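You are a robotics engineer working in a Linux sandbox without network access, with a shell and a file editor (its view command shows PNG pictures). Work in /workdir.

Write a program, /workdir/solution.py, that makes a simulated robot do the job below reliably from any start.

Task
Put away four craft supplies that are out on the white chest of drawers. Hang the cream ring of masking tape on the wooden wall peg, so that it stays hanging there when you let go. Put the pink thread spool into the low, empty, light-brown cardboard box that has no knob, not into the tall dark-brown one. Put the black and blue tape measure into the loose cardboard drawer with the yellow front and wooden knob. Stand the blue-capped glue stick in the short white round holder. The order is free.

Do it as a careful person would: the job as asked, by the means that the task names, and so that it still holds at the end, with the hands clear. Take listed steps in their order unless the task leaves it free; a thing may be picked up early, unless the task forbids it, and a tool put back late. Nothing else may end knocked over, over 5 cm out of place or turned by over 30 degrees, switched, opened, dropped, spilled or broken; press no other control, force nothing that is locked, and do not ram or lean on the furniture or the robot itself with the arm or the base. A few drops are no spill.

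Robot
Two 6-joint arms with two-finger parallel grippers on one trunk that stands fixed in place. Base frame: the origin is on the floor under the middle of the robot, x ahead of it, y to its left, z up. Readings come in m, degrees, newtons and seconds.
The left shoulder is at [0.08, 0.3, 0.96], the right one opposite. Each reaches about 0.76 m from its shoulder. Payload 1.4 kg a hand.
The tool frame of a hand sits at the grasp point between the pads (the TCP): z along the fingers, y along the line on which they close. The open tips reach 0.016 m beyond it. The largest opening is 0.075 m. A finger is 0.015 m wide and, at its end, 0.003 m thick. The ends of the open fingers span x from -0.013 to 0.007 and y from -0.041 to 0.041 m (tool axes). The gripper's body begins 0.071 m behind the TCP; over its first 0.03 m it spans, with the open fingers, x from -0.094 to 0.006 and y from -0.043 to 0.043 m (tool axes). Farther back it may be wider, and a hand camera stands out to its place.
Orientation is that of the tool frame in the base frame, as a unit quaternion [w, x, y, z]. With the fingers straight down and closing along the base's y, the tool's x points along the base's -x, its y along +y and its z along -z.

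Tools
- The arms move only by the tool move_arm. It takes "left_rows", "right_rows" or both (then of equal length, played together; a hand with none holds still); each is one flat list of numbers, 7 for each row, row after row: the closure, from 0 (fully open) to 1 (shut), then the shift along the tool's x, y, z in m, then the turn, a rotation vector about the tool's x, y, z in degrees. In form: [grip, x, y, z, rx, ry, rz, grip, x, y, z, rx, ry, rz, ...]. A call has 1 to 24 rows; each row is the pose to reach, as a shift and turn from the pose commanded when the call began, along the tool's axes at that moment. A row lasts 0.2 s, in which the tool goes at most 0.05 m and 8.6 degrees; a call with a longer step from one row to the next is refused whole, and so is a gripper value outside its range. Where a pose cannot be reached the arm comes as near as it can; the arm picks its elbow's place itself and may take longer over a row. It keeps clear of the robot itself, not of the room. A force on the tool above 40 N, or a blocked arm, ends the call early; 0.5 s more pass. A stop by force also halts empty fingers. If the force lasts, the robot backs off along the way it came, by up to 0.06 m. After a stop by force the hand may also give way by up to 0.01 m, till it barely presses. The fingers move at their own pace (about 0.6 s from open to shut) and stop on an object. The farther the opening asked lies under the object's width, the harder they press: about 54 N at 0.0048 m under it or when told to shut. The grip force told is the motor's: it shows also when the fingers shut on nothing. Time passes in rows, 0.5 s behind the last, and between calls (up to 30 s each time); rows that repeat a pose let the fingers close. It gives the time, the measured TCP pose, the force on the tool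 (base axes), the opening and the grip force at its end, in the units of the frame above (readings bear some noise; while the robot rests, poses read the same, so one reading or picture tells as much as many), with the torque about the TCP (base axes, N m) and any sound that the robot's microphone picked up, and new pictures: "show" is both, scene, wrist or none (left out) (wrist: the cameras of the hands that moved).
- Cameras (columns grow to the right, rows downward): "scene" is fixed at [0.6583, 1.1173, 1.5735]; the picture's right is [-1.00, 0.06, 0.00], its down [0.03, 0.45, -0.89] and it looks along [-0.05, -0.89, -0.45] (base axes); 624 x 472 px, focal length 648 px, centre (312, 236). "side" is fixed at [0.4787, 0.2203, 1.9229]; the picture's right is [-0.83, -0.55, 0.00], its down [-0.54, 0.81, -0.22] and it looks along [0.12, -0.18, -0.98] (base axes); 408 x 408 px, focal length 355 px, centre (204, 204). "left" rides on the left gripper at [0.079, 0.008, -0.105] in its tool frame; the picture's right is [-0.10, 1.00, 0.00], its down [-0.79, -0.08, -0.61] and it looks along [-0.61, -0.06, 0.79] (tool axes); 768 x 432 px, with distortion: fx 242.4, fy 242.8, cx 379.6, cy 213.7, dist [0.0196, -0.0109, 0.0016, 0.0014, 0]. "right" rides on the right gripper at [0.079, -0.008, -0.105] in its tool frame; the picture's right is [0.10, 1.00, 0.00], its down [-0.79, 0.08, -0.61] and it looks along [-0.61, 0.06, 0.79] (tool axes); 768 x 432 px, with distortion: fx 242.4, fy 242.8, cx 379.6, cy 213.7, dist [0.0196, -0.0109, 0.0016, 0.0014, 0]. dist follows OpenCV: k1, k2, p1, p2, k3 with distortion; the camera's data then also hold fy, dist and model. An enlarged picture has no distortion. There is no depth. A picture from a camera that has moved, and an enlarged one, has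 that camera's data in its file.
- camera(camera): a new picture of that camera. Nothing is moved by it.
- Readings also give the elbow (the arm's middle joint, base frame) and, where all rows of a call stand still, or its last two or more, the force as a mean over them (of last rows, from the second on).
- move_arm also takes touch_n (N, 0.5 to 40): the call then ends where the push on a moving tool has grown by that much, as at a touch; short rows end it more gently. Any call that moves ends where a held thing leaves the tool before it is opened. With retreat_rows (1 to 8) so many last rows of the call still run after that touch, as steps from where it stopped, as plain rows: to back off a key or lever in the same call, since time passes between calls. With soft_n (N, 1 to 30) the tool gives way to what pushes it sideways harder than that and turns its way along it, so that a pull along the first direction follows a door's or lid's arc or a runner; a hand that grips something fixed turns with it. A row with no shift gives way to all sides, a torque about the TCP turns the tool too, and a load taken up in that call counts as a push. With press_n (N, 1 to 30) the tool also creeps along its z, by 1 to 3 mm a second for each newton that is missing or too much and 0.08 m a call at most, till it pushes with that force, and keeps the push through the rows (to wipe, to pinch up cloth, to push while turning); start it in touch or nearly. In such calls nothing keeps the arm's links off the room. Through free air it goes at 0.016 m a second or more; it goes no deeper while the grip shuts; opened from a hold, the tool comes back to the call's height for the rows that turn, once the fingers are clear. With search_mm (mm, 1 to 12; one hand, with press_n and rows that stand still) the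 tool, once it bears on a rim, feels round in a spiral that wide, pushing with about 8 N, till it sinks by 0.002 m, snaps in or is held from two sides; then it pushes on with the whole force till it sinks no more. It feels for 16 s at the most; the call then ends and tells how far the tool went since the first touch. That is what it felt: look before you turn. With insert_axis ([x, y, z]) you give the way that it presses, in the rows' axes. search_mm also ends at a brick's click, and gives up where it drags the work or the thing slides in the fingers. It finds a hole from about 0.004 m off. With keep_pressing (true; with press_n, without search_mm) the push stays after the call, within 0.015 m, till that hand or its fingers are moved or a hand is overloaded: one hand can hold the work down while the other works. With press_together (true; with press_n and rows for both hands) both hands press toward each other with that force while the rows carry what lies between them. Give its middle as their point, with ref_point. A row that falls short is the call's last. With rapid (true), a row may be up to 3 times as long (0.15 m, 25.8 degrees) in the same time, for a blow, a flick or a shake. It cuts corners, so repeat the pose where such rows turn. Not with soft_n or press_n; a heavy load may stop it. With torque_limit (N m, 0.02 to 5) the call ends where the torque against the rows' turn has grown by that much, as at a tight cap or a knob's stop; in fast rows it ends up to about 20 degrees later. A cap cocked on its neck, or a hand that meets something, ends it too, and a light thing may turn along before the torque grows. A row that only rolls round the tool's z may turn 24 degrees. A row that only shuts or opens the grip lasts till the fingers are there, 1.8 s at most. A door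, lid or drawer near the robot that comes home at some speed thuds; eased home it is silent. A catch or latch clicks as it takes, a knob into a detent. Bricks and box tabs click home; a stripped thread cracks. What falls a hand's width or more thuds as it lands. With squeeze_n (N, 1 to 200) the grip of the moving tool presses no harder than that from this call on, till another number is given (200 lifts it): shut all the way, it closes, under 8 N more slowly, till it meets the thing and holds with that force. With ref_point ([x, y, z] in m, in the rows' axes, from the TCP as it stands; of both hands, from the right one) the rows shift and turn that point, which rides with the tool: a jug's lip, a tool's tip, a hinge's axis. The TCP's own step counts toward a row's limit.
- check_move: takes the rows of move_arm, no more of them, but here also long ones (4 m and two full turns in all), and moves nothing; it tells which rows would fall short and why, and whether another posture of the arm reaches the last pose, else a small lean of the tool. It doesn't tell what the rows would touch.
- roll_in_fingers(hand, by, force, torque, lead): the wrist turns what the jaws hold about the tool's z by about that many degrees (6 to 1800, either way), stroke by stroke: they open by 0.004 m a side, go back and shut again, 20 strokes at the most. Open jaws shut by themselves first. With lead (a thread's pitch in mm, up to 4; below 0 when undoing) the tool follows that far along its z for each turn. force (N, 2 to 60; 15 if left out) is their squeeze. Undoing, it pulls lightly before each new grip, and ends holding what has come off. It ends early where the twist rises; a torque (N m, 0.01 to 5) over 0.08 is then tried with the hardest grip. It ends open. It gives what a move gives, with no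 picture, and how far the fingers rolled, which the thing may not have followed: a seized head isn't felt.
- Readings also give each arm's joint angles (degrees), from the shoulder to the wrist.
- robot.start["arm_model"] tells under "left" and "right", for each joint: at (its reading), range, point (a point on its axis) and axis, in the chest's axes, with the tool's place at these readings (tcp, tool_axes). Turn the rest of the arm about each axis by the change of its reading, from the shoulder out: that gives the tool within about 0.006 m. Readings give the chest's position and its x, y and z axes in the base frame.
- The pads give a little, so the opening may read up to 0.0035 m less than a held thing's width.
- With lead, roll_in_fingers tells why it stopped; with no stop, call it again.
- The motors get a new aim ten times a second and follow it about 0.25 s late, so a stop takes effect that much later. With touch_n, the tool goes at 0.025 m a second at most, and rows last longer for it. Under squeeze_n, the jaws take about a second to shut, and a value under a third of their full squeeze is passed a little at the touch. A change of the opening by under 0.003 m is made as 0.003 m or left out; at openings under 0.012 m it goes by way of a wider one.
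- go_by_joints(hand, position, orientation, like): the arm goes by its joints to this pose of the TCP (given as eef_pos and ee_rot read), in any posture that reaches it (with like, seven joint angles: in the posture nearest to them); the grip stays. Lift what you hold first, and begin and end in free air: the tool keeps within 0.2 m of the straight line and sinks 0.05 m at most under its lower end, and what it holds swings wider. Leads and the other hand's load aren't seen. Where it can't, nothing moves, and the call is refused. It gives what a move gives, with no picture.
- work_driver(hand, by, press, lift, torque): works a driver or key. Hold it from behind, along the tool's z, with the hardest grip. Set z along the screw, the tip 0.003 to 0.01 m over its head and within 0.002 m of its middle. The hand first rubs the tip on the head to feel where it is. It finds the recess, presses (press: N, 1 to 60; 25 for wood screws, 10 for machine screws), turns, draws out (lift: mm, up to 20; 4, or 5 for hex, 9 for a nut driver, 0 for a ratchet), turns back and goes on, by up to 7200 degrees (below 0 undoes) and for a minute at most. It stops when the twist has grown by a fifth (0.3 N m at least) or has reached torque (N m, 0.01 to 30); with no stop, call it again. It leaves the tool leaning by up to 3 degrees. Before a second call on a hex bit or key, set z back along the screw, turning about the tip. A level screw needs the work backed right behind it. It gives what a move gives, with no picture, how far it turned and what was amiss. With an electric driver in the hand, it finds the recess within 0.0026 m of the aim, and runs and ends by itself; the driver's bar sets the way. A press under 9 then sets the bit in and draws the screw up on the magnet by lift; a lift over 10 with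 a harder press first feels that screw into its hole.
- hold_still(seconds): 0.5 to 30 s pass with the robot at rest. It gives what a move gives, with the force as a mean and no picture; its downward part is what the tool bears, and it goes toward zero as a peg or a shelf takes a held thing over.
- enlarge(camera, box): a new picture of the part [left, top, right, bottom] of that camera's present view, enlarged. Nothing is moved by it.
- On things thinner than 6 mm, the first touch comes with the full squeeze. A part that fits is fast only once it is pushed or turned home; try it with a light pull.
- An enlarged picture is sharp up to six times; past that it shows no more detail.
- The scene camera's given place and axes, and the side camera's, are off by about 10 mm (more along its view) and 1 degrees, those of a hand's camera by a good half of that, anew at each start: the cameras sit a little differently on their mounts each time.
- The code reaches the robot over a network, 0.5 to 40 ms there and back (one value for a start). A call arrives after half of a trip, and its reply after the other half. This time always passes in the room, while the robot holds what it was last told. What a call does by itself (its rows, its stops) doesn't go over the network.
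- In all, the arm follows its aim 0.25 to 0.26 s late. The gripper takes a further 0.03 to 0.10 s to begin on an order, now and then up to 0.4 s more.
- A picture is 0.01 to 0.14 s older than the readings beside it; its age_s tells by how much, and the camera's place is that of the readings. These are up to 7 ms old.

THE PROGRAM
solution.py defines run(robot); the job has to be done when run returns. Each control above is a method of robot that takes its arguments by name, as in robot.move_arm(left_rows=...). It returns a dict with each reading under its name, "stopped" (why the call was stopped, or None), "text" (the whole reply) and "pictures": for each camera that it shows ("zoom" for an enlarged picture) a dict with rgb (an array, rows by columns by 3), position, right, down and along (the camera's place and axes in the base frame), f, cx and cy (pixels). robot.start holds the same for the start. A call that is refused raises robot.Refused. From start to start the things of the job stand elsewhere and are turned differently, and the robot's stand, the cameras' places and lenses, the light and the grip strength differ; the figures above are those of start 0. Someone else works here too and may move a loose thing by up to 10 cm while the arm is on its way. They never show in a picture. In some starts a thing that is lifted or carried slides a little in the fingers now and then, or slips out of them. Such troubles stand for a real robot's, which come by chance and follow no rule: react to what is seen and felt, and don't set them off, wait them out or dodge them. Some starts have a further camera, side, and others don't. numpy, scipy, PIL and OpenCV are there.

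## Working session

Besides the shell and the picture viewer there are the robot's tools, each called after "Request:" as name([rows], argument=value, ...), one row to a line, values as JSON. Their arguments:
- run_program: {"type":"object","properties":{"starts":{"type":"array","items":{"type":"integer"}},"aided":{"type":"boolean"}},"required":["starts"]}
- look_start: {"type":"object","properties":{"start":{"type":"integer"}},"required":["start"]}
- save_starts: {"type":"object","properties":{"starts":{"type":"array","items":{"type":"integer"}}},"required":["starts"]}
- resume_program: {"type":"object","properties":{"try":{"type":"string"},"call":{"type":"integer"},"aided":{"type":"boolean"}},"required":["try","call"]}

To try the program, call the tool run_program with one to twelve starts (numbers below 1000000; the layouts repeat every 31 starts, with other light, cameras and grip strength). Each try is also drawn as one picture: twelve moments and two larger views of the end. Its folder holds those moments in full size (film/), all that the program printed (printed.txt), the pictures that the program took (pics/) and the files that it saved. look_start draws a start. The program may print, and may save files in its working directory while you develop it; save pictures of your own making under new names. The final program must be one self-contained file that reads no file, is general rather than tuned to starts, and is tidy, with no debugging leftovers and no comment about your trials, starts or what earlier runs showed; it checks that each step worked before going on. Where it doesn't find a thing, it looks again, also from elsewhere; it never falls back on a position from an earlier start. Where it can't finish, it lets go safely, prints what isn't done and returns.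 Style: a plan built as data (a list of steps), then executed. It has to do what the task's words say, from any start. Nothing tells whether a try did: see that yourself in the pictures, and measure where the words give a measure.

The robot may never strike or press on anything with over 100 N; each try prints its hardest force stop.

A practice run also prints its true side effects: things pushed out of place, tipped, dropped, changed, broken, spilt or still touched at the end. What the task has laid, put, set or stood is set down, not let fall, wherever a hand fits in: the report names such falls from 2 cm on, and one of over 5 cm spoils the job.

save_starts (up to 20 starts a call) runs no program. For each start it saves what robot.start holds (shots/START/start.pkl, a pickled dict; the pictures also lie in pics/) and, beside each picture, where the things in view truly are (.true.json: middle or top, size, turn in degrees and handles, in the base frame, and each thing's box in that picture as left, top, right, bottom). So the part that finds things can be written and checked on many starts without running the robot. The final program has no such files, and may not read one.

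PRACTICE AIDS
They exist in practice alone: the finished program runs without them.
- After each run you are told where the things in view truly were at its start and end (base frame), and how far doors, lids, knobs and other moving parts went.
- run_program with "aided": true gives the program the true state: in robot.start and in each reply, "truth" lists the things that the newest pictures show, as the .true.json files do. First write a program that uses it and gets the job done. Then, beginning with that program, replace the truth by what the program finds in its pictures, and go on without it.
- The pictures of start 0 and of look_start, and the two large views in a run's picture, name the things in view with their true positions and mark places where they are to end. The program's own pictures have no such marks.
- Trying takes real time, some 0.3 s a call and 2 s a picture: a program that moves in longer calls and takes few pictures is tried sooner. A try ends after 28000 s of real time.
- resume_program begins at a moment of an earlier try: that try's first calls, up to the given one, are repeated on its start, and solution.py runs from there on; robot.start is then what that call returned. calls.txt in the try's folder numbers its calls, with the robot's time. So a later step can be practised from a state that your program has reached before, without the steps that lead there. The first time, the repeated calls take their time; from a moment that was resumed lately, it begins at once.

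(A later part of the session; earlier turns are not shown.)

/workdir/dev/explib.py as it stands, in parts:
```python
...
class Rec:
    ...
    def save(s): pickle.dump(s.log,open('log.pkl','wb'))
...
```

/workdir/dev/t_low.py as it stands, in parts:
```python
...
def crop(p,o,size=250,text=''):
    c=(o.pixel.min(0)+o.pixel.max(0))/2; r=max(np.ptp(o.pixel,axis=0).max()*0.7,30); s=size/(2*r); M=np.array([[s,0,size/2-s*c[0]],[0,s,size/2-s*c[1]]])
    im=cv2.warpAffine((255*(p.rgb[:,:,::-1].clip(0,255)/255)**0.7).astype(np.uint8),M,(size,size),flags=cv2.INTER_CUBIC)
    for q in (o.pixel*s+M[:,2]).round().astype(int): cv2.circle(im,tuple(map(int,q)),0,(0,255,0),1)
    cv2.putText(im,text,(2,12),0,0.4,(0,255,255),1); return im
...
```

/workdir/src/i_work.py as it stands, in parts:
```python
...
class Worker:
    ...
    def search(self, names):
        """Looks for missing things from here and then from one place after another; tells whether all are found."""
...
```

View /workdir/view/end016.png

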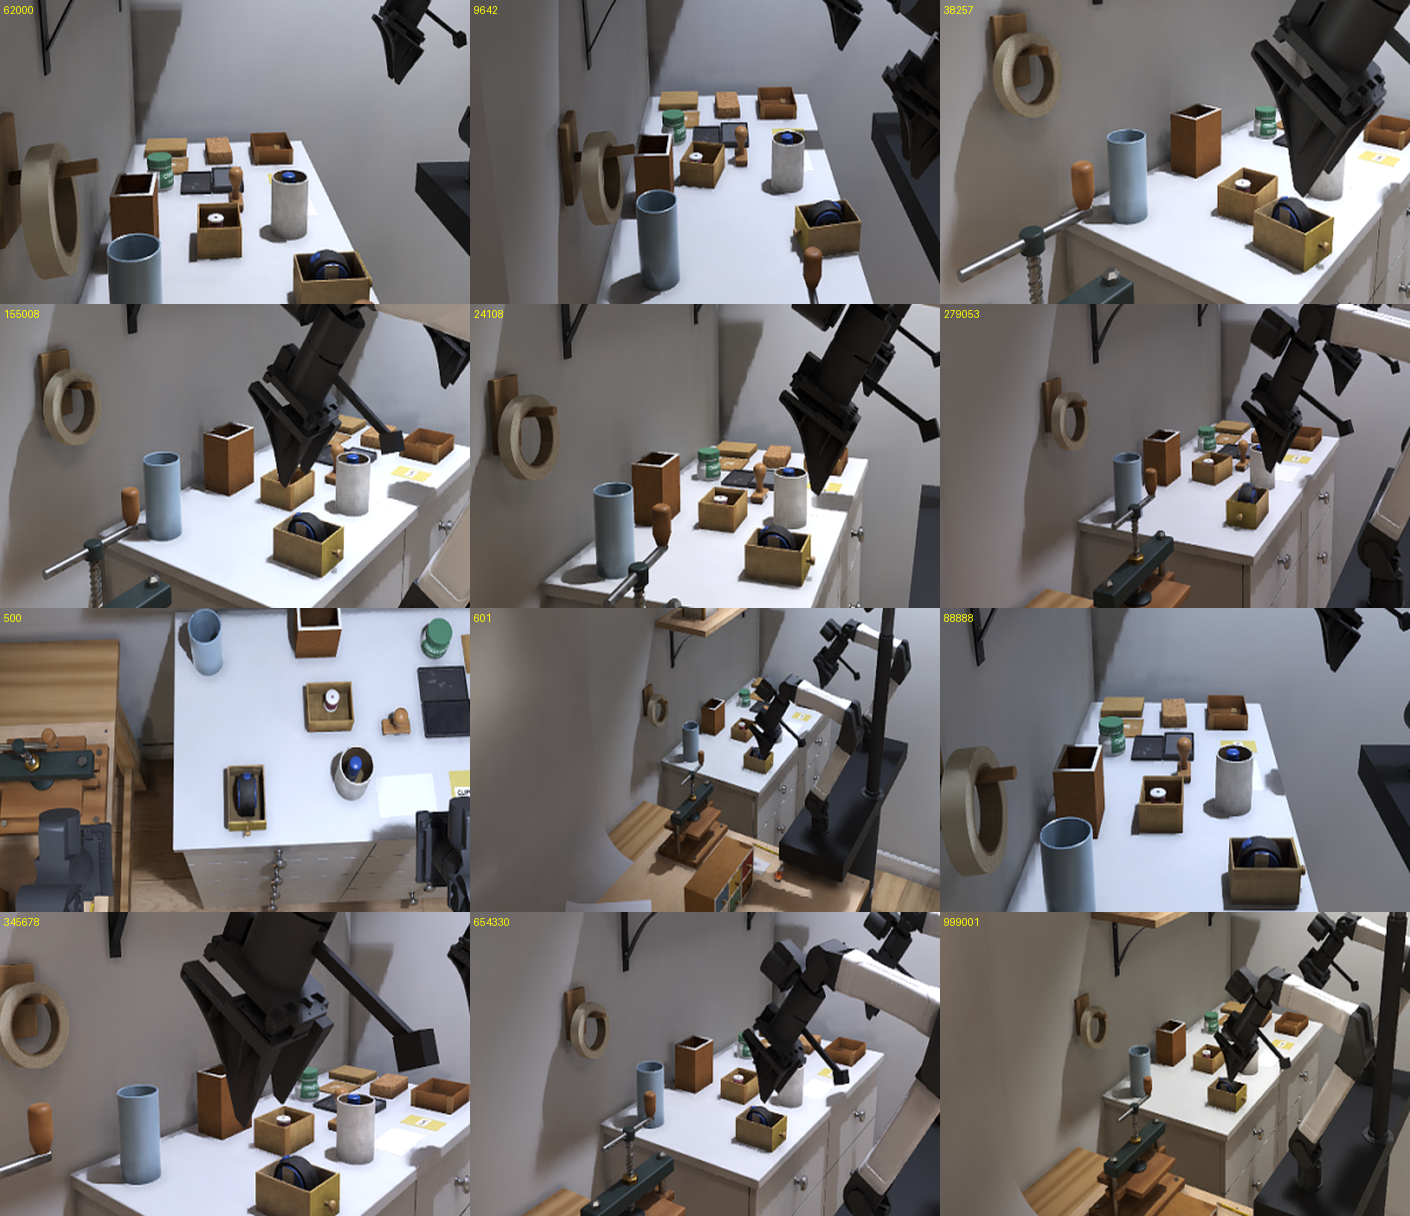

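```bash
cd /workdir && python - <<'E'
import random,glob,re
done={int(re.search(r'start(\d+)',p).group(1)) for p in glob.glob('runs/*_start*')}
r=random.SystemRandom(); out=[]
for lay in (0,1,3,22,8,None,None,None,None,None,None,None):
    while True:
        s=r.randrange(1000,1000000)
        if s not in done and (lay is None or s%31==lay): out.append(s);break
print(out,[s%31 for s in out])
E
```

```text
[981553, 93838, 778165, 478042, 440890, 657217, 532661, 438717, 349561, 147905, 75567, 586840] [0, 1, 3, 22, 8, 17, 19, 5, 5, 4, 20, 10]
```

Request:
run_program(starts=[981553,93838,778165,478042,440890,657217,532661,438717,349561,147905,75567,586840], aided=false)

```text
start 981553: the program ran to its end; ended at 317 s after 161 calls; force stops 0; side effects: none; picture: runs/017_start981553/film.png
truly, at the start (base frame, m): masking tape middle [0.63, 0.16, 0.852], turned -90.0 degrees; wall peg top [0.842, 0.305, 1.121], turned -90.0 degrees; thread spool middle [0.57, -0.02, 0.86], turned -90.0 degrees; brown cardboard box middle [0.67, -0.12, 0.865], turned -90.0 degrees; tape measure middle [0.49, 0.179, 0.873], turned 0.0 degrees; unfitted cardboard drawer middle [0.492, 0.07, 0.867], turned -90.0 degrees; glue stick middle [0.47, -0.07, 0.888], turned -90.0 degrees; short cardboard holder top [0.53, -0.16, 0.843], turned -90.0 degrees; index card middle [0.5, -0.28, 0.84], turned -88.0 degrees; sticky label middle [0.5, -0.41, 0.841], turned -90.0 degrees; label backing card middle [0.5, -0.41, 0.84], turned -90.0 degrees; short cardboard holder middle [0.53, -0.16, 0.887], turned -90.0 degrees; pencil middle [0.27, 0.418, 0.764], turned -4.0 degrees; rubber stamp middle [0.63, -0.27, 0.879], turned -90.0 degrees; pencilled card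 middle [0.3, 0.505, 0.761], turned -4.0 degrees; press platen middle [0.56, 0.51, 0.848], slid to 0.0 (shut 0.0, open 0.056)
truly, at the end (base frame, m): masking tape middle [0.844, 0.306, 1.082], turned -88.0 degrees; wall peg top [0.842, 0.305, 1.121], turned -90.0 degrees; thread spool middle [0.677, -0.112, 0.864], turned -79.0 degrees; brown cardboard box middle [0.666, -0.12, 0.865], turned -89.0 degrees; tape measure middle [0.503, 0.068, 0.877], turned -1.0 degrees; unfitted cardboard drawer middle [0.492, 0.07, 0.867], turned -90.0 degrees; glue stick middle [0.532, -0.158, 0.892], turned -54.0 degrees; short cardboard holder top [0.53, -0.16, 0.843], turned -90.0 degrees; index card middle [0.5, -0.28, 0.84], turned -88.0 degrees; pencil middle [0.27, 0.418, 0.764], turned -4.0 degrees; sticky label middle [0.5, -0.41, 0.841], turned -90.0 degrees; label backing card middle [0.5, -0.41, 0.84], turned -90.0 degrees; short cardboard holder middle [0.53, -0.16, 0.887], turned -90.0 degrees; press screw handle middle [0.56, 0.489, 0.998], turned to 0.0 degrees (shut 0.0, open 2520.0); pencilled card middle [0.3, 0.505, 0.761], turned -4.0 degrees; rubber stamp middle [0.63, -0.27, 0.879], turned -90.0 degrees
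truly, parts that move: press platen slides from 0 (shut) to 56 (open) mm: 0 at the start, 0 to 0 on the way, 0 at the end; press screw handle turns from 0 (shut) to 2520 (open) degrees: 0 at the start, 0 to 0 on the way, 0 at the end; red cardboard drawer slides from 0 (shut) to 82 (open) mm: 0 at the start, 0 to 0 on the way, 0 at the end; top left craft chest drawer slides from 0 (shut) to 373 (open) mm: 0 at the start, 0 to 0 on the way, 0 at the end; second left craft chest drawer slides from 0 (shut) to 373 (open) mm: 0 at the start, 0 to 0 on the way, 0 at the end
Setback: the ring is not where it was.
Done: put the tape measure into the drawer.
Done: stand the glue stick in the holder.
Done: put the thread spool into the box.
Done: hang the masking tape on the peg.

start 93838: the program ran to its end; ended at 288 s after 147 calls; force stops 0; side effects: none; picture: runs/017_start93838/film.png
truly, at the start (base frame, m): masking tape middle [0.53, 0.21, 0.852], turned -90.0 degrees; wall peg top [0.742, 0.355, 1.121], turned -90.0 degrees; thread spool middle [0.582, -0.058, 0.86], turned 112.0 degrees; brown cardboard box middle [0.621, -0.155, 0.865], turned -104.0 degrees; tape measure middle [0.407, 0.227, 0.873], turned -145.0 degrees; unfitted cardboard drawer middle [0.38, 0.108, 0.867], turned 101.0 degrees; glue stick middle [0.446, 0.026, 0.888], turned 78.0 degrees; short cardboard holder top [0.43, -0.11, 0.843], turned -90.0 degrees; sticky label middle [0.4, -0.36, 0.841], turned -90.0 degrees; label backing card middle [0.4, -0.36, 0.84], turned -90.0 degrees; index card middle [0.4, -0.23, 0.84], turned -88.0 degrees; rubber stamp middle [0.53, -0.22, 0.879], turned -90.0 degrees; ink pad middle [0.58, -0.34, 0.848], turned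 -90.0 degrees; short cardboard holder middle [0.43, -0.11, 0.887], turned -90.0 degrees; top right craft chest drawer middle [0.493, -0.389, 0.716], slid to 0.0 (shut 0.0, open 0.373); scrap tray middle [0.42, -0.51, 0.857], turned -90.0 degrees
truly, at the end (base frame, m): masking tape middle [0.746, 0.355, 1.082], turned -89.0 degrees; wall peg top [0.742, 0.355, 1.121], turned -90.0 degrees; thread spool middle [0.628, -0.152, 0.864], turned 125.0 degrees; brown cardboard box middle [0.621, -0.155, 0.865], turned -104.0 degrees; tape measure middle [0.376, 0.107, 0.877], turned -165.0 degrees; unfitted cardboard drawer middle [0.38, 0.107, 0.867], turned 101.0 degrees; glue stick middle [0.428, -0.107, 0.892], turned 77.0 degrees; short cardboard holder top [0.425, -0.108, 0.843], turned -91.0 degrees; sticky label middle [0.4, -0.36, 0.841], turned -90.0 degrees; label backing card middle [0.4, -0.36, 0.84], turned -90.0 degrees; index card middle [0.4, -0.23, 0.84], turned -88.0 degrees; cardboard offcut middle [0.399, -0.468, 0.846], turned -88.0 degrees; short cardboard holder middle [0.425, -0.108, 0.887], turned -91.0 degrees; press screw handle middle [0.46, 0.539, 0.998], turned to 0.0 degrees (shut 0.0, open 2520.0); cardboard offcut middle [0.441, -0.47, 0.846], turned -93.0 degrees; cardboard offcut middle [0.398, -0.51, 0.846], turned -94.0 degrees
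truly, parts that move: top right craft chest drawer slides from 0 (shut) to 373 (open) mm: 0 at the start, 0 to 0 on the way, 0 at the end; press screw handle turns from 0 (shut) to 2520 (open) degrees: 0 at the start, 0 to 0 on the way, 0 at the end; press platen slides from 0 (shut) to 56 (open) mm: 0 at the start, 0 to 0 on the way, 0 at the end; top left craft chest drawer slides from 0 (shut) to 373 (open) mm: 0 at the start, 0 to 0 on the way, 0 at the end
Done: put the tape measure into the drawer.
Done: stand the glue stick in the holder.
Done: put the thread spool into the box.
Done: hang the masking tape on the peg.

start 778165: the program ran to its end; ended at 335 s after 162 calls; force stops 0; side effects: none; picture: runs/017_start778165/film.png
truly, at the start (base frame, m): masking tape middle [0.58, 0.11, 0.852], turned -90.0 degrees; wall peg top [0.792, 0.255, 1.121], turned -90.0 degrees; thread spool middle [0.663, -0.061, 0.86], turned -121.0 degrees; brown cardboard box middle [0.571, -0.054, 0.865], turned 94.0 degrees; tape measure middle [0.453, 0.127, 0.873], turned -59.0 degrees; unfitted cardboard drawer middle [0.431, 0.02, 0.867], turned -99.0 degrees; glue stick middle [0.399, -0.212, 0.888], turned -74.0 degrees; short cardboard holder top [0.48, -0.21, 0.843], turned -90.0 degrees; index card middle [0.45, -0.33, 0.84], turned -88.0 degrees; short cardboard holder middle [0.48, -0.21, 0.887], turned -90.0 degrees; press platen middle [0.51, 0.46, 0.848], slid to 0.0 (shut 0.0, open 0.056); press screw handle middle [0.51, 0.439, 0.998], turned to 0.0 degrees (shut 0.0, open 2520.0); sticky label middle [0.45, -0.46, 0.841], turned -90.0 degrees; label backing card middle [0.45, -0.46, 0.84], turned -90.0 degrees; pencil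 middle [0.22, 0.368, 0.764], turned -4.0 degrees; pencilled card middle [0.25, 0.455, 0.761], turned -4.0 degrees
truly, at the end (base frame, m): masking tape middle [0.796, 0.254, 1.082], turned -86.0 degrees; wall peg top [0.792, 0.255, 1.121], turned -90.0 degrees; thread spool middle [0.585, -0.053, 0.864], turned -140.0 degrees; brown cardboard box middle [0.571, -0.054, 0.865], turned 94.0 degrees; tape measure middle [0.442, 0.011, 0.877], turned -14.0 degrees; unfitted cardboard drawer middle [0.434, 0.019, 0.867], turned -99.0 degrees; glue stick middle [0.482, -0.208, 0.892], turned -78.0 degrees; short cardboard holder top [0.48, -0.21, 0.843], turned -90.0 degrees; press screw handle middle [0.51, 0.439, 0.998], turned to 0.0 degrees (shut 0.0, open 2520.0); index card middle [0.45, -0.33, 0.84], turned -88.0 degrees; short cardboard holder middle [0.48, -0.21, 0.887], turned -90.0 degrees; pencil middle [0.22, 0.368, 0.764], turned -4.0 degrees; sticky label middle [0.45, -0.46, 0.841], turned -90.0 degrees; label backing card middle [0.45, -0.46, 0.84], turned -90.0 degrees; pencilled card middle [0.25, 0.455, 0.761], turned -4.0 degrees; press platen middle [0.51, 0.46, 0.848], slid to 0.0 (shut 0.0, open 0.056)
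truly, parts that move: press platen slides from 0 (shut) to 56 (open) mm: 0 at the start, 0 to 0 on the way, 0 at the end; press screw handle turns from 0 (shut) to 2520 (open) degrees: 0 at the start, 0 to 0 on the way, 0 at the end; red cardboard drawer slides from 0 (shut) to 82 (open) mm: 0 at the start, 0 to 0 on the way, 0 at the end; brown cardboard drawer slides from 0 (shut) to 82 (open) mm: 0 at the start, 0 to 0 on the way, 0 at the end; top left craft chest drawer slides from 0 (shut) to 373 (open) mm: 0 at the start, 0 to 0 on the way, 0 at the end; second left craft chest drawer slides from 0 (shut) to 373 (open) mm: 0 at the start, 0 to 0 on the way, 0 at the end
Setback: the stamp is not where it was.
Done: put the tape measure into the drawer.
Done: stand the glue stick in the holder.
Done: put the thread spool into the box.
Done: hang the masking tape on the peg.

start 478042: the program ran to its end; ended at 302 s after 152 calls; force stops 0; side effects: none; picture: runs/017_start478042/film.png
truly, at the start (base frame, m): masking tape middle [0.575, 0.083, 0.852], turned 14.0 degrees; wall peg top [0.792, 0.255, 1.121], turned -90.0 degrees; thread spool middle [0.555, -0.09, 0.86], turned -172.0 degrees; brown cardboard box middle [0.64, -0.215, 0.865], turned -100.0 degrees; tape measure middle [0.423, 0.104, 0.873], turned 2.0 degrees; unfitted cardboard drawer middle [0.446, 0.011, 0.867], turned -179.0 degrees; glue stick middle [0.5, -0.088, 0.888], turned 61.0 degrees; short cardboard holder top [0.48, -0.21, 0.843], turned -90.0 degrees; index card middle [0.45, -0.33, 0.84], turned -88.0 degrees; short cardboard holder middle [0.48, -0.21, 0.887], turned -90.0 degrees; press platen middle [0.51, 0.46, 0.848], slid to 0.0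 (shut 0.0, open 0.056); press screw handle middle [0.51, 0.439, 0.998], turned to 0.0 degrees (shut 0.0, open 2520.0); sticky label middle [0.45, -0.46, 0.841], turned -90.0 degrees; label backing card middle [0.45, -0.46, 0.84], turned -90.0 degrees; pencil middle [0.22, 0.368, 0.764], turned -4.0 degrees; pencilled card middle [0.25, 0.455, 0.761], turned -4.0 degrees
truly, at the end (base frame, m): masking tape middle [0.794, 0.255, 1.083], turned 88.0 degrees; wall peg top [0.792, 0.255, 1.121], turned -90.0 degrees; thread spool middle [0.649, -0.207, 0.864], turned -159.0 degrees; brown cardboard box middle [0.633, -0.214, 0.865], turned -97.0 degrees; tape measure middle [0.448, 0.0, 0.877], turned -85.0 degrees; unfitted cardboard drawer middle [0.446, 0.011, 0.867], turned -179.0 degrees; glue stick middle [0.483, -0.21, 0.892], turned 61.0 degrees; short cardboard holder top [0.48, -0.21, 0.843], turned -90.0 degrees; press screw handle middle [0.51, 0.439, 0.998], turned to 0.0 degrees (shut 0.0, open 2520.0); index card middle [0.45, -0.33, 0.84], turned -88.0 degrees; short cardboard holder middle [0.48, -0.21, 0.887], turned -90.0 degrees; pencil middle [0.22, 0.368, 0.764], turned -4.0 degrees; sticky label middle [0.45, -0.46, 0.841], turned -90.0 degrees; label backing card middle [0.45, -0.46, 0.84], turned -90.0 degrees; pencilled card middle [0.25, 0.455, 0.761], turned -4.0 degrees; press platen middle [0.51, 0.46, 0.848], slid to 0.0 (shut 0.0, open 0.056)
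truly, parts that move: press platen slides from 0 (shut) to 56 (open) mm: 0 at the start, 0 to 0 on the way, 0 at the end; press screw handle turns from 0 (shut) to 2520 (open) degrees: 0 at the start, 0 to 0 on the way, 0 at the end; red cardboard drawer slides from 0 (shut) to 82 (open) mm: 0 at the start, 0 to 0 on the way, 0 at the end; brown cardboard drawer slides from 0 (shut) to 82 (open) mm: 0 at the start, 0 to 0 on the way, 0 at the end; top left craft chest drawer slides from 0 (shut) to 373 (open) mm: 0 at the start, 0 to 0 on the way, 0 at the end
Done: put the tape measure into the drawer.
Done: stand the glue stick in the holder.
Done: put the thread spool into the box.
Done: hang the masking tape on the peg.

start 440890: the program ran to its end; ended at 286 s after 144 calls; force stops 0; side effects: none; picture: runs/017_start440890/film.png
truly, at the start (base frame, m): masking tape middle [0.53, 0.16, 0.852], turned -90.0 degrees; wall peg top [0.742, 0.305, 1.121], turned -90.0 degrees; thread spool middle [0.47, -0.02, 0.86], turned -90.0 degrees; brown cardboard box middle [0.57, -0.12, 0.865], turned -90.0 degrees; tape measure middle [0.39, 0.179, 0.873], turned 0.0 degrees; unfitted cardboard drawer middle [0.392, 0.07, 0.867], turned -90.0 degrees; glue stick middle [0.37, -0.07, 0.888], turned -90.0 degrees; short cardboard holder top [0.43, -0.16, 0.843], turned -90.0 degrees; index card middle [0.4, -0.28, 0.84], turned -88.0 degrees; sticky label middle [0.4, -0.41, 0.841], turned -90.0 degrees; label backing card middle [0.4, -0.41, 0.84], turned -90.0 degrees; rubber stamp middle [0.53, -0.27, 0.879], turned -90.0 degrees; short cardboard holder middle [0.43, -0.16, 0.887], turned -90.0 degrees; ink pad middle [0.58, -0.39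, 0.848], turned -90.0 degrees; press platen middle [0.46, 0.51, 0.848], slid to 0.0 (shut 0.0, open 0.056); press screw handle middle [0.46, 0.489, 0.998], turned to 0.0 degrees (shut 0.0, open 2520.0)
truly, at the end (base frame, m): masking tape middle [0.748, 0.306, 1.082], turned -88.0 degrees; wall peg top [0.742, 0.305, 1.121], turned -90.0 degrees; thread spool middle [0.576, -0.12, 0.864], turned -120.0 degrees; brown cardboard box middle [0.567, -0.122, 0.865], turned -90.0 degrees; tape measure middle [0.403, 0.069, 0.877], turned -1.0 degrees; unfitted cardboard drawer middle [0.392, 0.07, 0.867], turned -90.0 degrees; glue stick middle [0.435, -0.158, 0.892], turned -92.0 degrees; short cardboard holder top [0.43, -0.16, 0.843], turned -90.0 degrees; index card middle [0.4, -0.28, 0.84], turned -88.0 degrees; press screw handle middle [0.46, 0.489, 0.998], turned to 0.0 degrees (shut 0.0, open 2520.0); short cardboard holder middle [0.43, -0.16, 0.887], turned -90.0 degrees; sticky label middle [0.4, -0.41, 0.841], turned -90.0 degrees; label backing card middle [0.4, -0.41, 0.84], turned -90.0 degrees; rubber stamp middle [0.53, -0.27, 0.879], turned -90.0 degrees; cardboard offcut middle [0.399, -0.518, 0.846], turned -88.0 degrees; press platen middle [0.46, 0.51, 0.848], slid to 0.0 (shut 0.0, open 0.056)
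truly, parts that move: press platen slides from 0 (shut) to 56 (open) mm: 0 at the start, 0 to 0 on the way, 0 at the end; press screw handle turns from 0 (shut) to 2520 (open) degrees: 0 at the start, 0 to 0 on the way, 0 at the end; top right craft chest drawer slides from 0 (shut) to 373 (open) mm: 0 at the start, 0 to 0 on the way, 0 at the end; top left craft chest drawer slides from 0 (shut) to 373 (open) mm: 0 at the start, 0 to 0 on the way, 0 at the end; second left craft chest drawer slides from 0 (shut) to 373 (open) mm: 0 at the start, 0 to 0 on the way, 0 at the end
Done: put the tape measure into the drawer.
Done: stand the glue stick in the holder.
Done: put the thread spool into the box.
Done: hang the masking tape on the peg.

start 657217: the program ran to its end; ended at 295 s after 147 calls; force stops 0; side effects: none; picture: runs/017_start657217/film.png
truly, at the start (base frame, m): masking tape middle [0.58, 0.11, 0.852], turned -90.0 degrees; wall peg top [0.792, 0.255, 1.121], turned -90.0 degrees; thread spool middle [0.52, -0.07, 0.86], turned -90.0 degrees; brown cardboard box middle [0.62, -0.17, 0.865], turned -90.0 degrees; tape measure middle [0.44, 0.129, 0.873], turned 0.0 degrees; unfitted cardboard drawer middle [0.442, 0.02, 0.867], turned -90.0 degrees; glue stick middle [0.42, -0.12, 0.888], turned -90.0 degrees; short cardboard holder top [0.48, -0.21, 0.843], turned -90.0 degrees; index card middle [0.45, -0.33, 0.84], turned -88.0 degrees; short cardboard holder middle [0.48, -0.21, 0.887], turned -90.0 degrees; press platen middle [0.51, 0.46, 0.848], slid to 0.0 (shut 0.0, open 0.056); press screw handle middle [0.51, 0.439, 0.998], turned to 0.0 degrees (shut 0.0, open 2520.0); sticky label middle [0.45,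 -0.46, 0.841], turned -90.0 degrees; label backing card middle [0.45, -0.46, 0.84], turned -90.0 degrees; pencil middle [0.22, 0.368, 0.764], turned -4.0 degrees; pencilled card middle [0.25, 0.455, 0.761], turned -4.0 degrees
truly, at the end (base frame, m): masking tape middle [0.792, 0.254, 1.082], turned -86.0 degrees; wall peg top [0.792, 0.255, 1.121], turned -90.0 degrees; thread spool middle [0.634, -0.178, 0.864], turned -128.0 degrees; brown cardboard box middle [0.619, -0.171, 0.865], turned -90.0 degrees; tape measure middle [0.454, 0.02, 0.877], turned -1.0 degrees; unfitted cardboard drawer middle [0.442, 0.02, 0.867], turned -90.0 degrees; glue stick middle [0.48, -0.208, 0.892], turned -90.0 degrees; short cardboard holder top [0.48, -0.21, 0.843], turned -90.0 degrees; press screw handle middle [0.51, 0.439, 0.998], turned to 0.0 degrees (shut 0.0, open 2520.0); index card middle [0.45, -0.33, 0.84], turned -88.0 degrees; short cardboard holder middle [0.48, -0.21, 0.887], turned -90.0 degrees; pencil middle [0.22, 0.368, 0.764], turned -4.0 degrees; sticky label middle [0.45, -0.46, 0.841], turned -90.0 degrees; label backing card middle [0.45, -0.46, 0.84], turned -90.0 degrees; pencilled card middle [0.25, 0.455, 0.761], turned -4.0 degrees; press platen middle [0.51, 0.46, 0.848], slid to 0.0 (shut 0.0, open 0.056)
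truly, parts that move: press platen slides from 0 (shut) to 56 (open) mm: 0 at the start, 0 to 0 on the way, 0 at the end; press screw handle turns from 0 (shut) to 2520 (open) degrees: 0 at the start, 0 to 0 on the way, 0 at the end; red cardboard drawer slides from 0 (shut) to 82 (open) mm: 0 at the start, 0 to 0 on the way, 0 at the end; brown cardboard drawer slides from 0 (shut) to 82 (open) mm: 0 at the start, 0 to 0 on the way, 0 at the end; top left craft chest drawer slides from 0 (shut) to 373 (open) mm: 0 at the start, 0 to 0 on the way, 0 at the end; second left craft chest drawer slides from 0 (shut) to 373 (open) mm: 0 at the start, 0 to 0 on the way, 0 at the end
Done: put the tape measure into the drawer.
Done: stand the glue stick in the holder.
Done: put the thread spool into the box.
Done: hang the masking tape on the peg.

start 532661: the program ran to its end; ended at 331 s after 165 calls; force stops 0; side effects: none; picture: runs/017_start532661/film.png
truly, at the start (base frame, m): masking tape middle [0.58, 0.11, 0.852], turned -90.0 degrees; wall peg top [0.792, 0.255, 1.121], turned -90.0 degrees; thread spool middle [0.52, -0.07, 0.86], turned -90.0 degrees; brown cardboard box middle [0.62, -0.17, 0.865], turned -90.0 degrees; tape measure middle [0.44, 0.129, 0.873], turned 0.0 degrees; unfitted cardboard drawer middle [0.442, 0.02, 0.867], turned -90.0 degrees; glue stick middle [0.42, -0.12, 0.888], turned -90.0 degrees; short cardboard holder top [0.48, -0.21, 0.843], turned -90.0 degrees; index card middle [0.45, -0.33, 0.84], turned -88.0 degrees; short cardboard holder middle [0.48, -0.21, 0.887], turned -90.0 degrees; press platen middle [0.51, 0.46, 0.848], slid to 0.0 (shut 0.0, open 0.056); press screw handle middle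 [0.51, 0.439, 0.998], turned to 0.0 degrees (shut 0.0, open 2520.0); sticky label middle [0.45, -0.46, 0.841], turned -90.0 degrees; label backing card middle [0.45, -0.46, 0.84], turned -90.0 degrees; pencil middle [0.22, 0.368, 0.764], turned -4.0 degrees; pencilled card middle [0.25, 0.455, 0.761], turned -4.0 degrees
truly, at the end (base frame, m): masking tape middle [0.796, 0.255, 1.082], turned -88.0 degrees; wall peg top [0.792, 0.255, 1.121], turned -90.0 degrees; thread spool middle [0.627, -0.171, 0.864], turned -80.0 degrees; brown cardboard box middle [0.62, -0.17, 0.865], turned -90.0 degrees; tape measure middle [0.453, 0.018, 0.877], turned -1.0 degrees; unfitted cardboard drawer middle [0.442, 0.02, 0.867], turned -90.0 degrees; glue stick middle [0.491, -0.202, 0.892], turned -89.0 degrees; short cardboard holder top [0.482, -0.209, 0.843], turned -88.0 degrees; index card middle [0.45, -0.33, 0.84], turned -88.0 degrees; press screw handle middle [0.51, 0.439, 0.998], turned to 0.0 degrees (shut 0.0, open 2520.0); short cardboard holder middle [0.482, -0.209, 0.887], turned -88.0 degrees; sticky label middle [0.45, -0.46, 0.841], turned -90.0 degrees; label backing card middle [0.45, -0.46, 0.84], turned -90.0 degrees; pencil middle [0.22, 0.368, 0.764], turned -4.0 degrees; pencilled card middle [0.25, 0.455, 0.761], turned -4.0 degrees; rubber stamp middle [0.58, -0.32, 0.879], turned -90.0 degrees
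truly, parts that move: press platen slides from 0 (shut) to 56 (open) mm: 0 at the start, 0 to 0 on the way, 0 at the end; press screw handle turns from 0 (shut) to 2520 (open) degrees: 0 at the start, 0 to 0 on the way, 0 at the end; red cardboard drawer slides from 0 (shut) to 82 (open) mm: 0 at the start, 0 to 0 on the way, 0 at the end; top left craft chest drawer slides from 0 (shut) to 373 (open) mm: 0 at the start, 0 to 0 on the way, 0 at the end; second left craft chest drawer slides from 0 (shut) to 373 (open) mm: 0 at the start, 0 to 0 on the way, 0 at the end
Setback: the spool does not show.
Done: put the tape measure into the drawer.
Done: stand the glue stick in the holder.
Done: put the thread spool into the box.
Done: hang the masking tape on the peg.

start 438717: the program ran to its end; ended at 287 s after 145 calls; force stops 0; side effects: none; picture: runs/017_start438717/film.png
truly, at the start (base frame, m): masking tape middle [0.58, 0.11, 0.852], turned -90.0 degrees; wall peg top [0.792, 0.255, 1.121], turned -90.0 degrees; thread spool middle [0.52, -0.07, 0.86], turned -90.0 degrees; brown cardboard box middle [0.62, -0.17, 0.865], turned -90.0 degrees; tape measure middle [0.44, 0.129, 0.873], turned 0.0 degrees; unfitted cardboard drawer middle [0.442, 0.02, 0.867], turned -90.0 degrees; glue stick middle [0.42, -0.12, 0.888], turned -90.0 degrees; short cardboard holder top [0.48, -0.21, 0.843], turned -90.0 degrees; index card middle [0.45, -0.33, 0.84], turned -88.0 degrees; short cardboard holder middle [0.48, -0.21, 0.887], turned -90.0 degrees; press platen middle [0.51, 0.46, 0.848], slid to 0.0 (shut 0.0, open 0.056); press screw handle middle [0.51, 0.439, 0.998], turned to 0.0 degrees (shut 0.0, open 2520.0); sticky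 label middle [0.45, -0.46, 0.841], turned -90.0 degrees; label backing card middle [0.45, -0.46, 0.84], turned -90.0 degrees; pencil middle [0.22, 0.368, 0.764], turned -4.0 degrees; pencilled card middle [0.25, 0.455, 0.761], turned -4.0 degrees
truly, at the end (base frame, m): masking tape middle [0.797, 0.254, 1.082], turned -88.0 degrees; wall peg top [0.792, 0.255, 1.121], turned -90.0 degrees; thread spool middle [0.631, -0.176, 0.864], turned -101.0 degrees; brown cardboard box middle [0.619, -0.17, 0.865], turned -90.0 degrees; tape measure middle [0.454, 0.019, 0.877], turned -1.0 degrees; unfitted cardboard drawer middle [0.442, 0.02, 0.867], turned -90.0 degrees; glue stick middle [0.481, -0.204, 0.892], turned -90.0 degrees; short cardboard holder top [0.48, -0.21, 0.843], turned -90.0 degrees; press screw handle middle [0.51, 0.439, 0.998], turned to 0.0 degrees (shut 0.0, open 2520.0); index card middle [0.45, -0.33, 0.84], turned -88.0 degrees; short cardboard holder middle [0.48, -0.21, 0.887], turned -90.0 degrees; pencil middle [0.22, 0.368, 0.764], turned -4.0 degrees; sticky label middle [0.45, -0.46, 0.841], turned -90.0 degrees; label backing card middle [0.45, -0.46, 0.84], turned -90.0 degrees; pencilled card middle [0.25, 0.455, 0.761], turned -4.0 degrees; press platen middle [0.51, 0.46, 0.848], slid to 0.0 (shut 0.0, open 0.056)
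truly, parts that move: press platen slides from 0 (shut) to 56 (open) mm: 0 at the start, 0 to 0 on the way, 0 at the end; press screw handle turns from 0 (shut) to 2520 (open) degrees: 0 at the start, 0 to 0 on the way, 0 at the end; red cardboard drawer slides from 0 (shut) to 82 (open) mm: 0 at the start, 0 to 0 on the way, 0 at the end; brown cardboard drawer slides from 0 (shut) to 82 (open) mm: 0 at the start, 0 to 0 on the way, 0 at the end; top left craft chest drawer slides from 0 (shut) to 373 (open) mm: 0 at the start, 0 to 0 on the way, 0 at the end; second left craft chest drawer slides from 0 (shut) to 373 (open) mm: 0 at the start, 0 to 0 on the way, 0 at the end
Done: put the tape measure into the drawer.
Done: stand the glue stick in the holder.
Done: put the thread spool into the box.
Done: hang the masking tape on the peg.

start 349561: the program ran to its end; ended at 309 s after 158 calls; force stops 0; side effects: none; picture: runs/017_start349561/film.png
truly, at the start (base frame, m): masking tape middle [0.58, 0.11, 0.852], turned -90.0 degrees; wall peg top [0.792, 0.255, 1.121], turned -90.0 degrees; thread spool middle [0.52, -0.07, 0.86], turned -90.0 degrees; brown cardboard box middle [0.62, -0.17, 0.865], turned -90.0 degrees; tape measure middle [0.44, 0.129, 0.873], turned 0.0 degrees; unfitted cardboard drawer middle [0.442, 0.02, 0.867], turned -90.0 degrees; glue stick middle [0.42, -0.12, 0.888], turned -90.0 degrees; short cardboard holder top [0.48, -0.21, 0.843], turned -90.0 degrees; index card middle [0.45, -0.33, 0.84], turned -88.0 degrees; short cardboard holder middle [0.48, -0.21, 0.887], turned -90.0 degrees; press platen middle [0.51, 0.46, 0.848], slid to 0.0 (shut 0.0, open 0.056); press screw handle middle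 [0.51, 0.439, 0.998], turned to 0.0 degrees (shut 0.0, open 2520.0); sticky label middle [0.45, -0.46, 0.841], turned -90.0 degrees; label backing card middle [0.45, -0.46, 0.84], turned -90.0 degrees; pencil middle [0.22, 0.368, 0.764], turned -4.0 degrees; pencilled card middle [0.25, 0.455, 0.761], turned -4.0 degrees
truly, at the end (base frame, m): masking tape middle [0.796, 0.254, 1.082], turned 47.0 degrees; wall peg top [0.792, 0.255, 1.121], turned -90.0 degrees; thread spool middle [0.627, -0.177, 0.864], turned -117.0 degrees; brown cardboard box middle [0.619, -0.171, 0.865], turned -91.0 degrees; tape measure middle [0.454, 0.018, 0.877], turned -1.0 degrees; unfitted cardboard drawer middle [0.442, 0.02, 0.867], turned -90.0 degrees; glue stick middle [0.48, -0.208, 0.892], turned -84.0 degrees; short cardboard holder top [0.48, -0.21, 0.843], turned -90.0 degrees; press screw handle middle [0.51, 0.439, 0.998], turned to 0.0 degrees (shut 0.0, open 2520.0); index card middle [0.45, -0.33, 0.84], turned -88.0 degrees; short cardboard holder middle [0.48, -0.21, 0.887], turned -90.0 degrees; pencil middle [0.22, 0.368, 0.764], turned -4.0 degrees; sticky label middle [0.45, -0.46, 0.841], turned -90.0 degrees; label backing card middle [0.45, -0.46, 0.84], turned -90.0 degrees; pencilled card middle [0.25, 0.455, 0.761], turned -4.0 degrees; rubber stamp middle [0.58, -0.32, 0.879], turned -90.0 degrees
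truly, parts that move: press platen slides from 0 (shut) to 56 (open) mm: 0 at the start, 0 to 0 on the way, 0 at the end; press screw handle turns from 0 (shut) to 2520 (open) degrees: 0 at the start, 0 to 0 on the way, 0 at the end; red cardboard drawer slides from 0 (shut) to 82 (open) mm: 0 at the start, 0 to 0 on the way, 0 at the end; brown cardboard drawer slides from 0 (shut) to 82 (open) mm: 0 at the start, 0 to 0 on the way, 0 at the end; top left craft chest drawer slides from 0 (shut) to 373 (open) mm: 0 at the start, 0 to 0 on the way, 0 at the end; second left craft chest drawer slides from 0 (shut) to 373 (open) mm: 0 at the start, 0 to 0 on the way, 0 at the end
Setback: the ring is not where it was.
Done: put the tape measure into the drawer.
Done: stand the glue stick in the holder.
Done: put the thread spool into the box.
Done: hang the masking tape on the peg.

start 147905: the program ran to its end; ended at 340 s after 163 calls; force stops 0; side effects: none; picture: runs/017_start147905/film.png
truly, at the start (base frame, m): masking tape middle [0.58, 0.11, 0.852], turned -90.0 degrees; wall peg top [0.792, 0.255, 1.121], turned -90.0 degrees; thread spool middle [0.52, -0.07, 0.86], turned -90.0 degrees; brown cardboard box middle [0.62, -0.17, 0.865], turned -90.0 degrees; tape measure middle [0.44, 0.129, 0.873], turned 0.0 degrees; unfitted cardboard drawer middle [0.442, 0.02, 0.867], turned -90.0 degrees; glue stick middle [0.42, -0.12, 0.888], turned -90.0 degrees; short cardboard holder top [0.48, -0.21, 0.843], turned -90.0 degrees; index card middle [0.45, -0.33, 0.84], turned -88.0 degrees; short cardboard holder middle [0.48, -0.21, 0.887], turned -90.0 degrees; press platen middle [0.51, 0.46, 0.848], slid to 0.0 (shut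 0.0, open 0.056); press screw handle middle [0.51, 0.439, 0.998], turned to 0.0 degrees (shut 0.0, open 2520.0); sticky label middle [0.45, -0.46, 0.841], turned -90.0 degrees; label backing card middle [0.45, -0.46, 0.84], turned -90.0 degrees; pencil middle [0.22, 0.368, 0.764], turned -4.0 degrees; pencilled card middle [0.25, 0.455, 0.761], turned -4.0 degrees
truly, at the end (base frame, m): masking tape middle [0.8, 0.256, 1.081], turned -88.0 degrees; wall peg top [0.792, 0.255, 1.121], turned -90.0 degrees; thread spool middle [0.631, -0.174, 0.864], turned -124.0 degrees; brown cardboard box middle [0.621, -0.17, 0.865], turned -90.0 degrees; tape measure middle [0.455, 0.02, 0.877], turned 0.0 degrees; unfitted cardboard drawer middle [0.442, 0.02, 0.867], turned -90.0 degrees; glue stick middle [0.482, -0.209, 0.892], turned -89.0 degrees; short cardboard holder top [0.48, -0.21, 0.843], turned -90.0 degrees; press screw handle middle [0.51, 0.439, 0.998], turned to 0.0 degrees (shut 0.0, open 2520.0); index card middle [0.45, -0.33, 0.84], turned -88.0 degrees; short cardboard holder middle [0.48, -0.21, 0.887], turned -90.0 degrees; pencil middle [0.22, 0.368, 0.764], turned -4.0 degrees; sticky label middle [0.45, -0.46, 0.841], turned -90.0 degrees; label backing card middle [0.45, -0.46, 0.84], turned -90.0 degrees; pencilled card middle [0.25, 0.455, 0.761], turned -4.0 degrees; press platen middle [0.51, 0.46, 0.848], slid to 0.0 (shut 0.0, open 0.056)
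truly, parts that move: press platen slides from 0 (shut) to 56 (open) mm: 0 at the start, 0 to 0 on the way, 0 at the end; press screw handle turns from 0 (shut) to 2520 (open) degrees: 0 at the start, 0 to 0 on the way, 0 at the end; red cardboard drawer slides from 0 (shut) to 82 (open) mm: 0 at the start, 0 to 0 on the way, 0 at the end; brown cardboard drawer slides from 0 (shut) to 82 (open) mm: 0 at the start, 0 to 0 on the way, 0 at the end; top left craft chest drawer slides from 0 (shut) to 373 (open) mm: 0 at the start, 0 to 0 on the way, 0 at the end; second left craft chest drawer slides from 0 (shut) to 373 (open) mm: 0 at the start, 0 to 0 on the way, 0 at the end
Setback: the measure has left the fingers.
Done: put the tape measure into the drawer.
Done: stand the glue stick in the holder.
Done: put the thread spool into the box.
Done: hang the masking tape on the peg.

start 75567: the program ran to its end; ended at 301 s after 149 calls; force stops 0; side effects: none; picture: runs/017_start75567/film.png
truly, at the start (base frame, m): masking tape middle [0.58, 0.11, 0.852], turned -90.0 degrees; wall peg top [0.792, 0.255, 1.121], turned -90.0 degrees; thread spool middle [0.52, -0.07, 0.86], turned -90.0 degrees; brown cardboard box middle [0.62, -0.17, 0.865], turned -90.0 degrees; tape measure middle [0.44, 0.129, 0.873], turned 0.0 degrees; unfitted cardboard drawer middle [0.442, 0.02, 0.867], turned -90.0 degrees; glue stick middle [0.42, -0.12, 0.888], turned -90.0 degrees; short cardboard holder top [0.48, -0.21, 0.843], turned -90.0 degrees; index card middle [0.45, -0.33, 0.84], turned -88.0 degrees; short cardboard holder middle [0.48, -0.21, 0.887], turned -90.0 degrees; press platen middle [0.51, 0.46, 0.848], slid to 0.0 (shut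 0.0, open 0.056); press screw handle middle [0.51, 0.439, 0.998], turned to 0.0 degrees (shut 0.0, open 2520.0); sticky label middle [0.45, -0.46, 0.841], turned -90.0 degrees; label backing card middle [0.45, -0.46, 0.84], turned -90.0 degrees; pencil middle [0.22, 0.368, 0.764], turned -4.0 degrees; pencilled card middle [0.25, 0.455, 0.761], turned -4.0 degrees
truly, at the end (base frame, m): masking tape middle [0.796, 0.256, 1.082], turned -85.0 degrees; wall peg top [0.792, 0.255, 1.121], turned -90.0 degrees; thread spool middle [0.63, -0.176, 0.864], turned -141.0 degrees; brown cardboard box middle [0.616, -0.172, 0.865], turned -92.0 degrees; tape measure middle [0.454, 0.018, 0.877], turned 0.0 degrees; unfitted cardboard drawer middle [0.442, 0.02, 0.867], turned -90.0 degrees; glue stick middle [0.481, -0.209, 0.892], turned -132.0 degrees; short cardboard holder top [0.48, -0.211, 0.843], turned -91.0 degrees; press screw handle middle [0.51, 0.439, 0.998], turned to 0.0 degrees (shut 0.0, open 2520.0); index card middle [0.45, -0.33, 0.84], turned -88.0 degrees; short cardboard holder middle [0.48, -0.211, 0.887], turned -91.0 degrees; pencil middle [0.22, 0.368, 0.764], turned -4.0 degrees; sticky label middle [0.45, -0.46, 0.841], turned -90.0 degrees; label backing card middle [0.45, -0.46, 0.84], turned -90.0 degrees; pencilled card middle [0.25, 0.455, 0.761], turned -4.0 degrees; press platen middle [0.51, 0.46, 0.848], slid to 0.0 (shut 0.0, open 0.056)
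truly, parts that move: press platen slides from 0 (shut) to 56 (open) mm: 0 at the start, 0 to 0 on the way, 0 at the end; press screw handle turns from 0 (shut) to 2520 (open) degrees: 0 at the start, 0 to 0 on the way, 0 at the end; red cardboard drawer slides from 0 (shut) to 82 (open) mm: 0 at the start, 0 to 0 on the way, 0 at the end; brown cardboard drawer slides from 0 (shut) to 82 (open) mm: 0 at the start, 0 to 0 on the way, 0 at the end; top left craft chest drawer slides from 0 (shut) to 373 (open) mm: 0 at the start, 0 to 0 on the way, 0 at the end; second left craft chest drawer slides from 0 (shut) to 373 (open) mm: 0 at the start, 0 to 0 on the way, 0 at the end
Done: put the tape measure into the drawer.
Done: stand the glue stick in the holder.
Done: put the thread spool into the box.
Done: hang the masking tape on the peg.

start 586840: the program ran to its end; ended at 288 s after 146 calls; force stops 0; side effects: none; picture: runs/017_start586840/film.png
truly, at the start (base frame, m): masking tape middle [0.58, 0.11, 0.852], turned -90.0 degrees; wall peg top [0.792, 0.255, 1.121], turned -90.0 degrees; thread spool middle [0.52, -0.07, 0.86], turned -90.0 degrees; brown cardboard box middle [0.62, -0.17, 0.865], turned -90.0 degrees; tape measure middle [0.44, 0.129, 0.873], turned 0.0 degrees; unfitted cardboard drawer middle [0.442, 0.02, 0.867], turned -90.0 degrees; glue stick middle [0.42, -0.12, 0.888], turned -90.0 degrees; short cardboard holder top [0.48, -0.21, 0.843], turned -90.0 degrees; index card middle [0.45, -0.33, 0.84], turned -88.0 degrees; short cardboard holder middle [0.48, -0.21, 0.887], turned -90.0 degrees; press platen middle [0.51, 0.46, 0.848], slid to 0.0 (shut 0.0, open 0.056); press screw handle middle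 [0.51, 0.439, 0.998], turned to 0.0 degrees (shut 0.0, open 2520.0); sticky label middle [0.45, -0.46, 0.841], turned -90.0 degrees; label backing card middle [0.45, -0.46, 0.84], turned -90.0 degrees; pencil middle [0.22, 0.368, 0.764], turned -4.0 degrees; pencilled card middle [0.25, 0.455, 0.761], turned -4.0 degrees
truly, at the end (base frame, m): masking tape middle [0.794, 0.256, 1.082], turned -87.0 degrees; wall peg top [0.792, 0.255, 1.121], turned -90.0 degrees; thread spool middle [0.633, -0.174, 0.864], turned -119.0 degrees; brown cardboard box middle [0.62, -0.17, 0.865], turned -90.0 degrees; tape measure middle [0.453, 0.02, 0.877], turned 0.0 degrees; unfitted cardboard drawer middle [0.442, 0.02, 0.867], turned -90.0 degrees; glue stick middle [0.486, -0.212, 0.892], turned -88.0 degrees; short cardboard holder top [0.48, -0.21, 0.843], turned -90.0 degrees; index card middle [0.45, -0.33, 0.84], turned -88.0 degrees; press screw handle middle [0.51, 0.439, 0.998], turned to 0.0 degrees (shut 0.0, open 2520.0); short cardboard holder middle [0.48, -0.21, 0.887], turned -90.0 degrees; sticky label middle [0.45, -0.46, 0.841], turned -90.0 degrees; label backing card middle [0.45, -0.46, 0.84], turned -90.0 degrees; pencil middle [0.22, 0.368, 0.764], turned -4.0 degrees; pencilled card middle [0.25, 0.455, 0.761], turned -4.0 degrees; rubber stamp middle [0.58, -0.32, 0.879], turned -90.0 degrees
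truly, parts that move: press platen slides from 0 (shut) to 56 (open) mm: 0 at the start, 0 to 0 on the way, 0 at the end; press screw handle turns from 0 (shut) to 2520 (open) degrees: 0 at the start, 0 to 0 on the way, 0 at the end; red cardboard drawer slides from 0 (shut) to 82 (open) mm: 0 at the start, 0 to 0 on the way, 0 at the end; brown cardboard drawer slides from 0 (shut) to 82 (open) mm: 0 at the start, 0 to 0 on the way, 0 at the end; top left craft chest drawer slides from 0 (shut) to 373 (open) mm: 0 at the start, 0 to 0 on the way, 0 at the end; second left craft chest drawer slides from 0 (shut) to 373 (open) mm: 0 at the start, 0 to 0 on the way, 0 at the end
Done: put the tape measure into the drawer.
Done: stand the glue stick in the holder.
Done: put the thread spool into the box.
Done: hang the masking tape on the peg.
```

```bash
cd /workdir && python - <<'E'
import glob
from PIL import Image, ImageDraw
runs=[981553, 93838, 778165, 478042, 440890, 657217, 532661, 438717, 349561, 147905, 75567, 586840]
tiles=[]
for s in runs:
    f=sorted(glob.glob(f'runs/017_start{s}/film/*.png'))[-1]
    im=Image.open(f).convert('RGB'); w,h=im.size
    im=im.crop((int(.1*w),int(.24*h),int(.82*w),int(.92*h))).resize((480,284),Image.LANCZOS)
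    ImageDraw.Draw(im).text((4,4),str(s),fill=(255,255,0)); tiles.append(im)
M=Image.new('RGB',(480*3,284*4))
for i,t in enumerate(tiles): M.paste(t,(480*(i%3),284*(i//3)))
M.save('view/end017.png')
E
cmp solution.py runs/017_start75567/solution.py && echo same; ls runs/017_start778165/pics | grep png | tr '\n' ' '
```

```text
same
000_left.png 000_right.png 000_scene.png 000_side.png 007_left.png 011_left.png 016_right.png 020_right.png 026_left.png 033_left.png 037_left.png 042_left.png 045_left.png 047_left.png 051_left.png 053_left.png 062_left.png 066_right.png 071_right.png 073_right.png 078_right.png 080_right.png 084_right.png 087_right.png 091_right.png 096_right.png 099_right.png 105_right.png 109_right.png 113_right.png 116_right.png 120_right.png 124_right.png 128_right.png 135_right.png 139_left.png 144_left.png 147_left.png 151_left.png 153_left.png 154_left.png 157_left.png 160_left.png 164_left.png 168_left.png 174_left.png 175_left.png 178_left.png 180_left.png 182_left.png 187_right.png 189_left.png 190_right.png 
```

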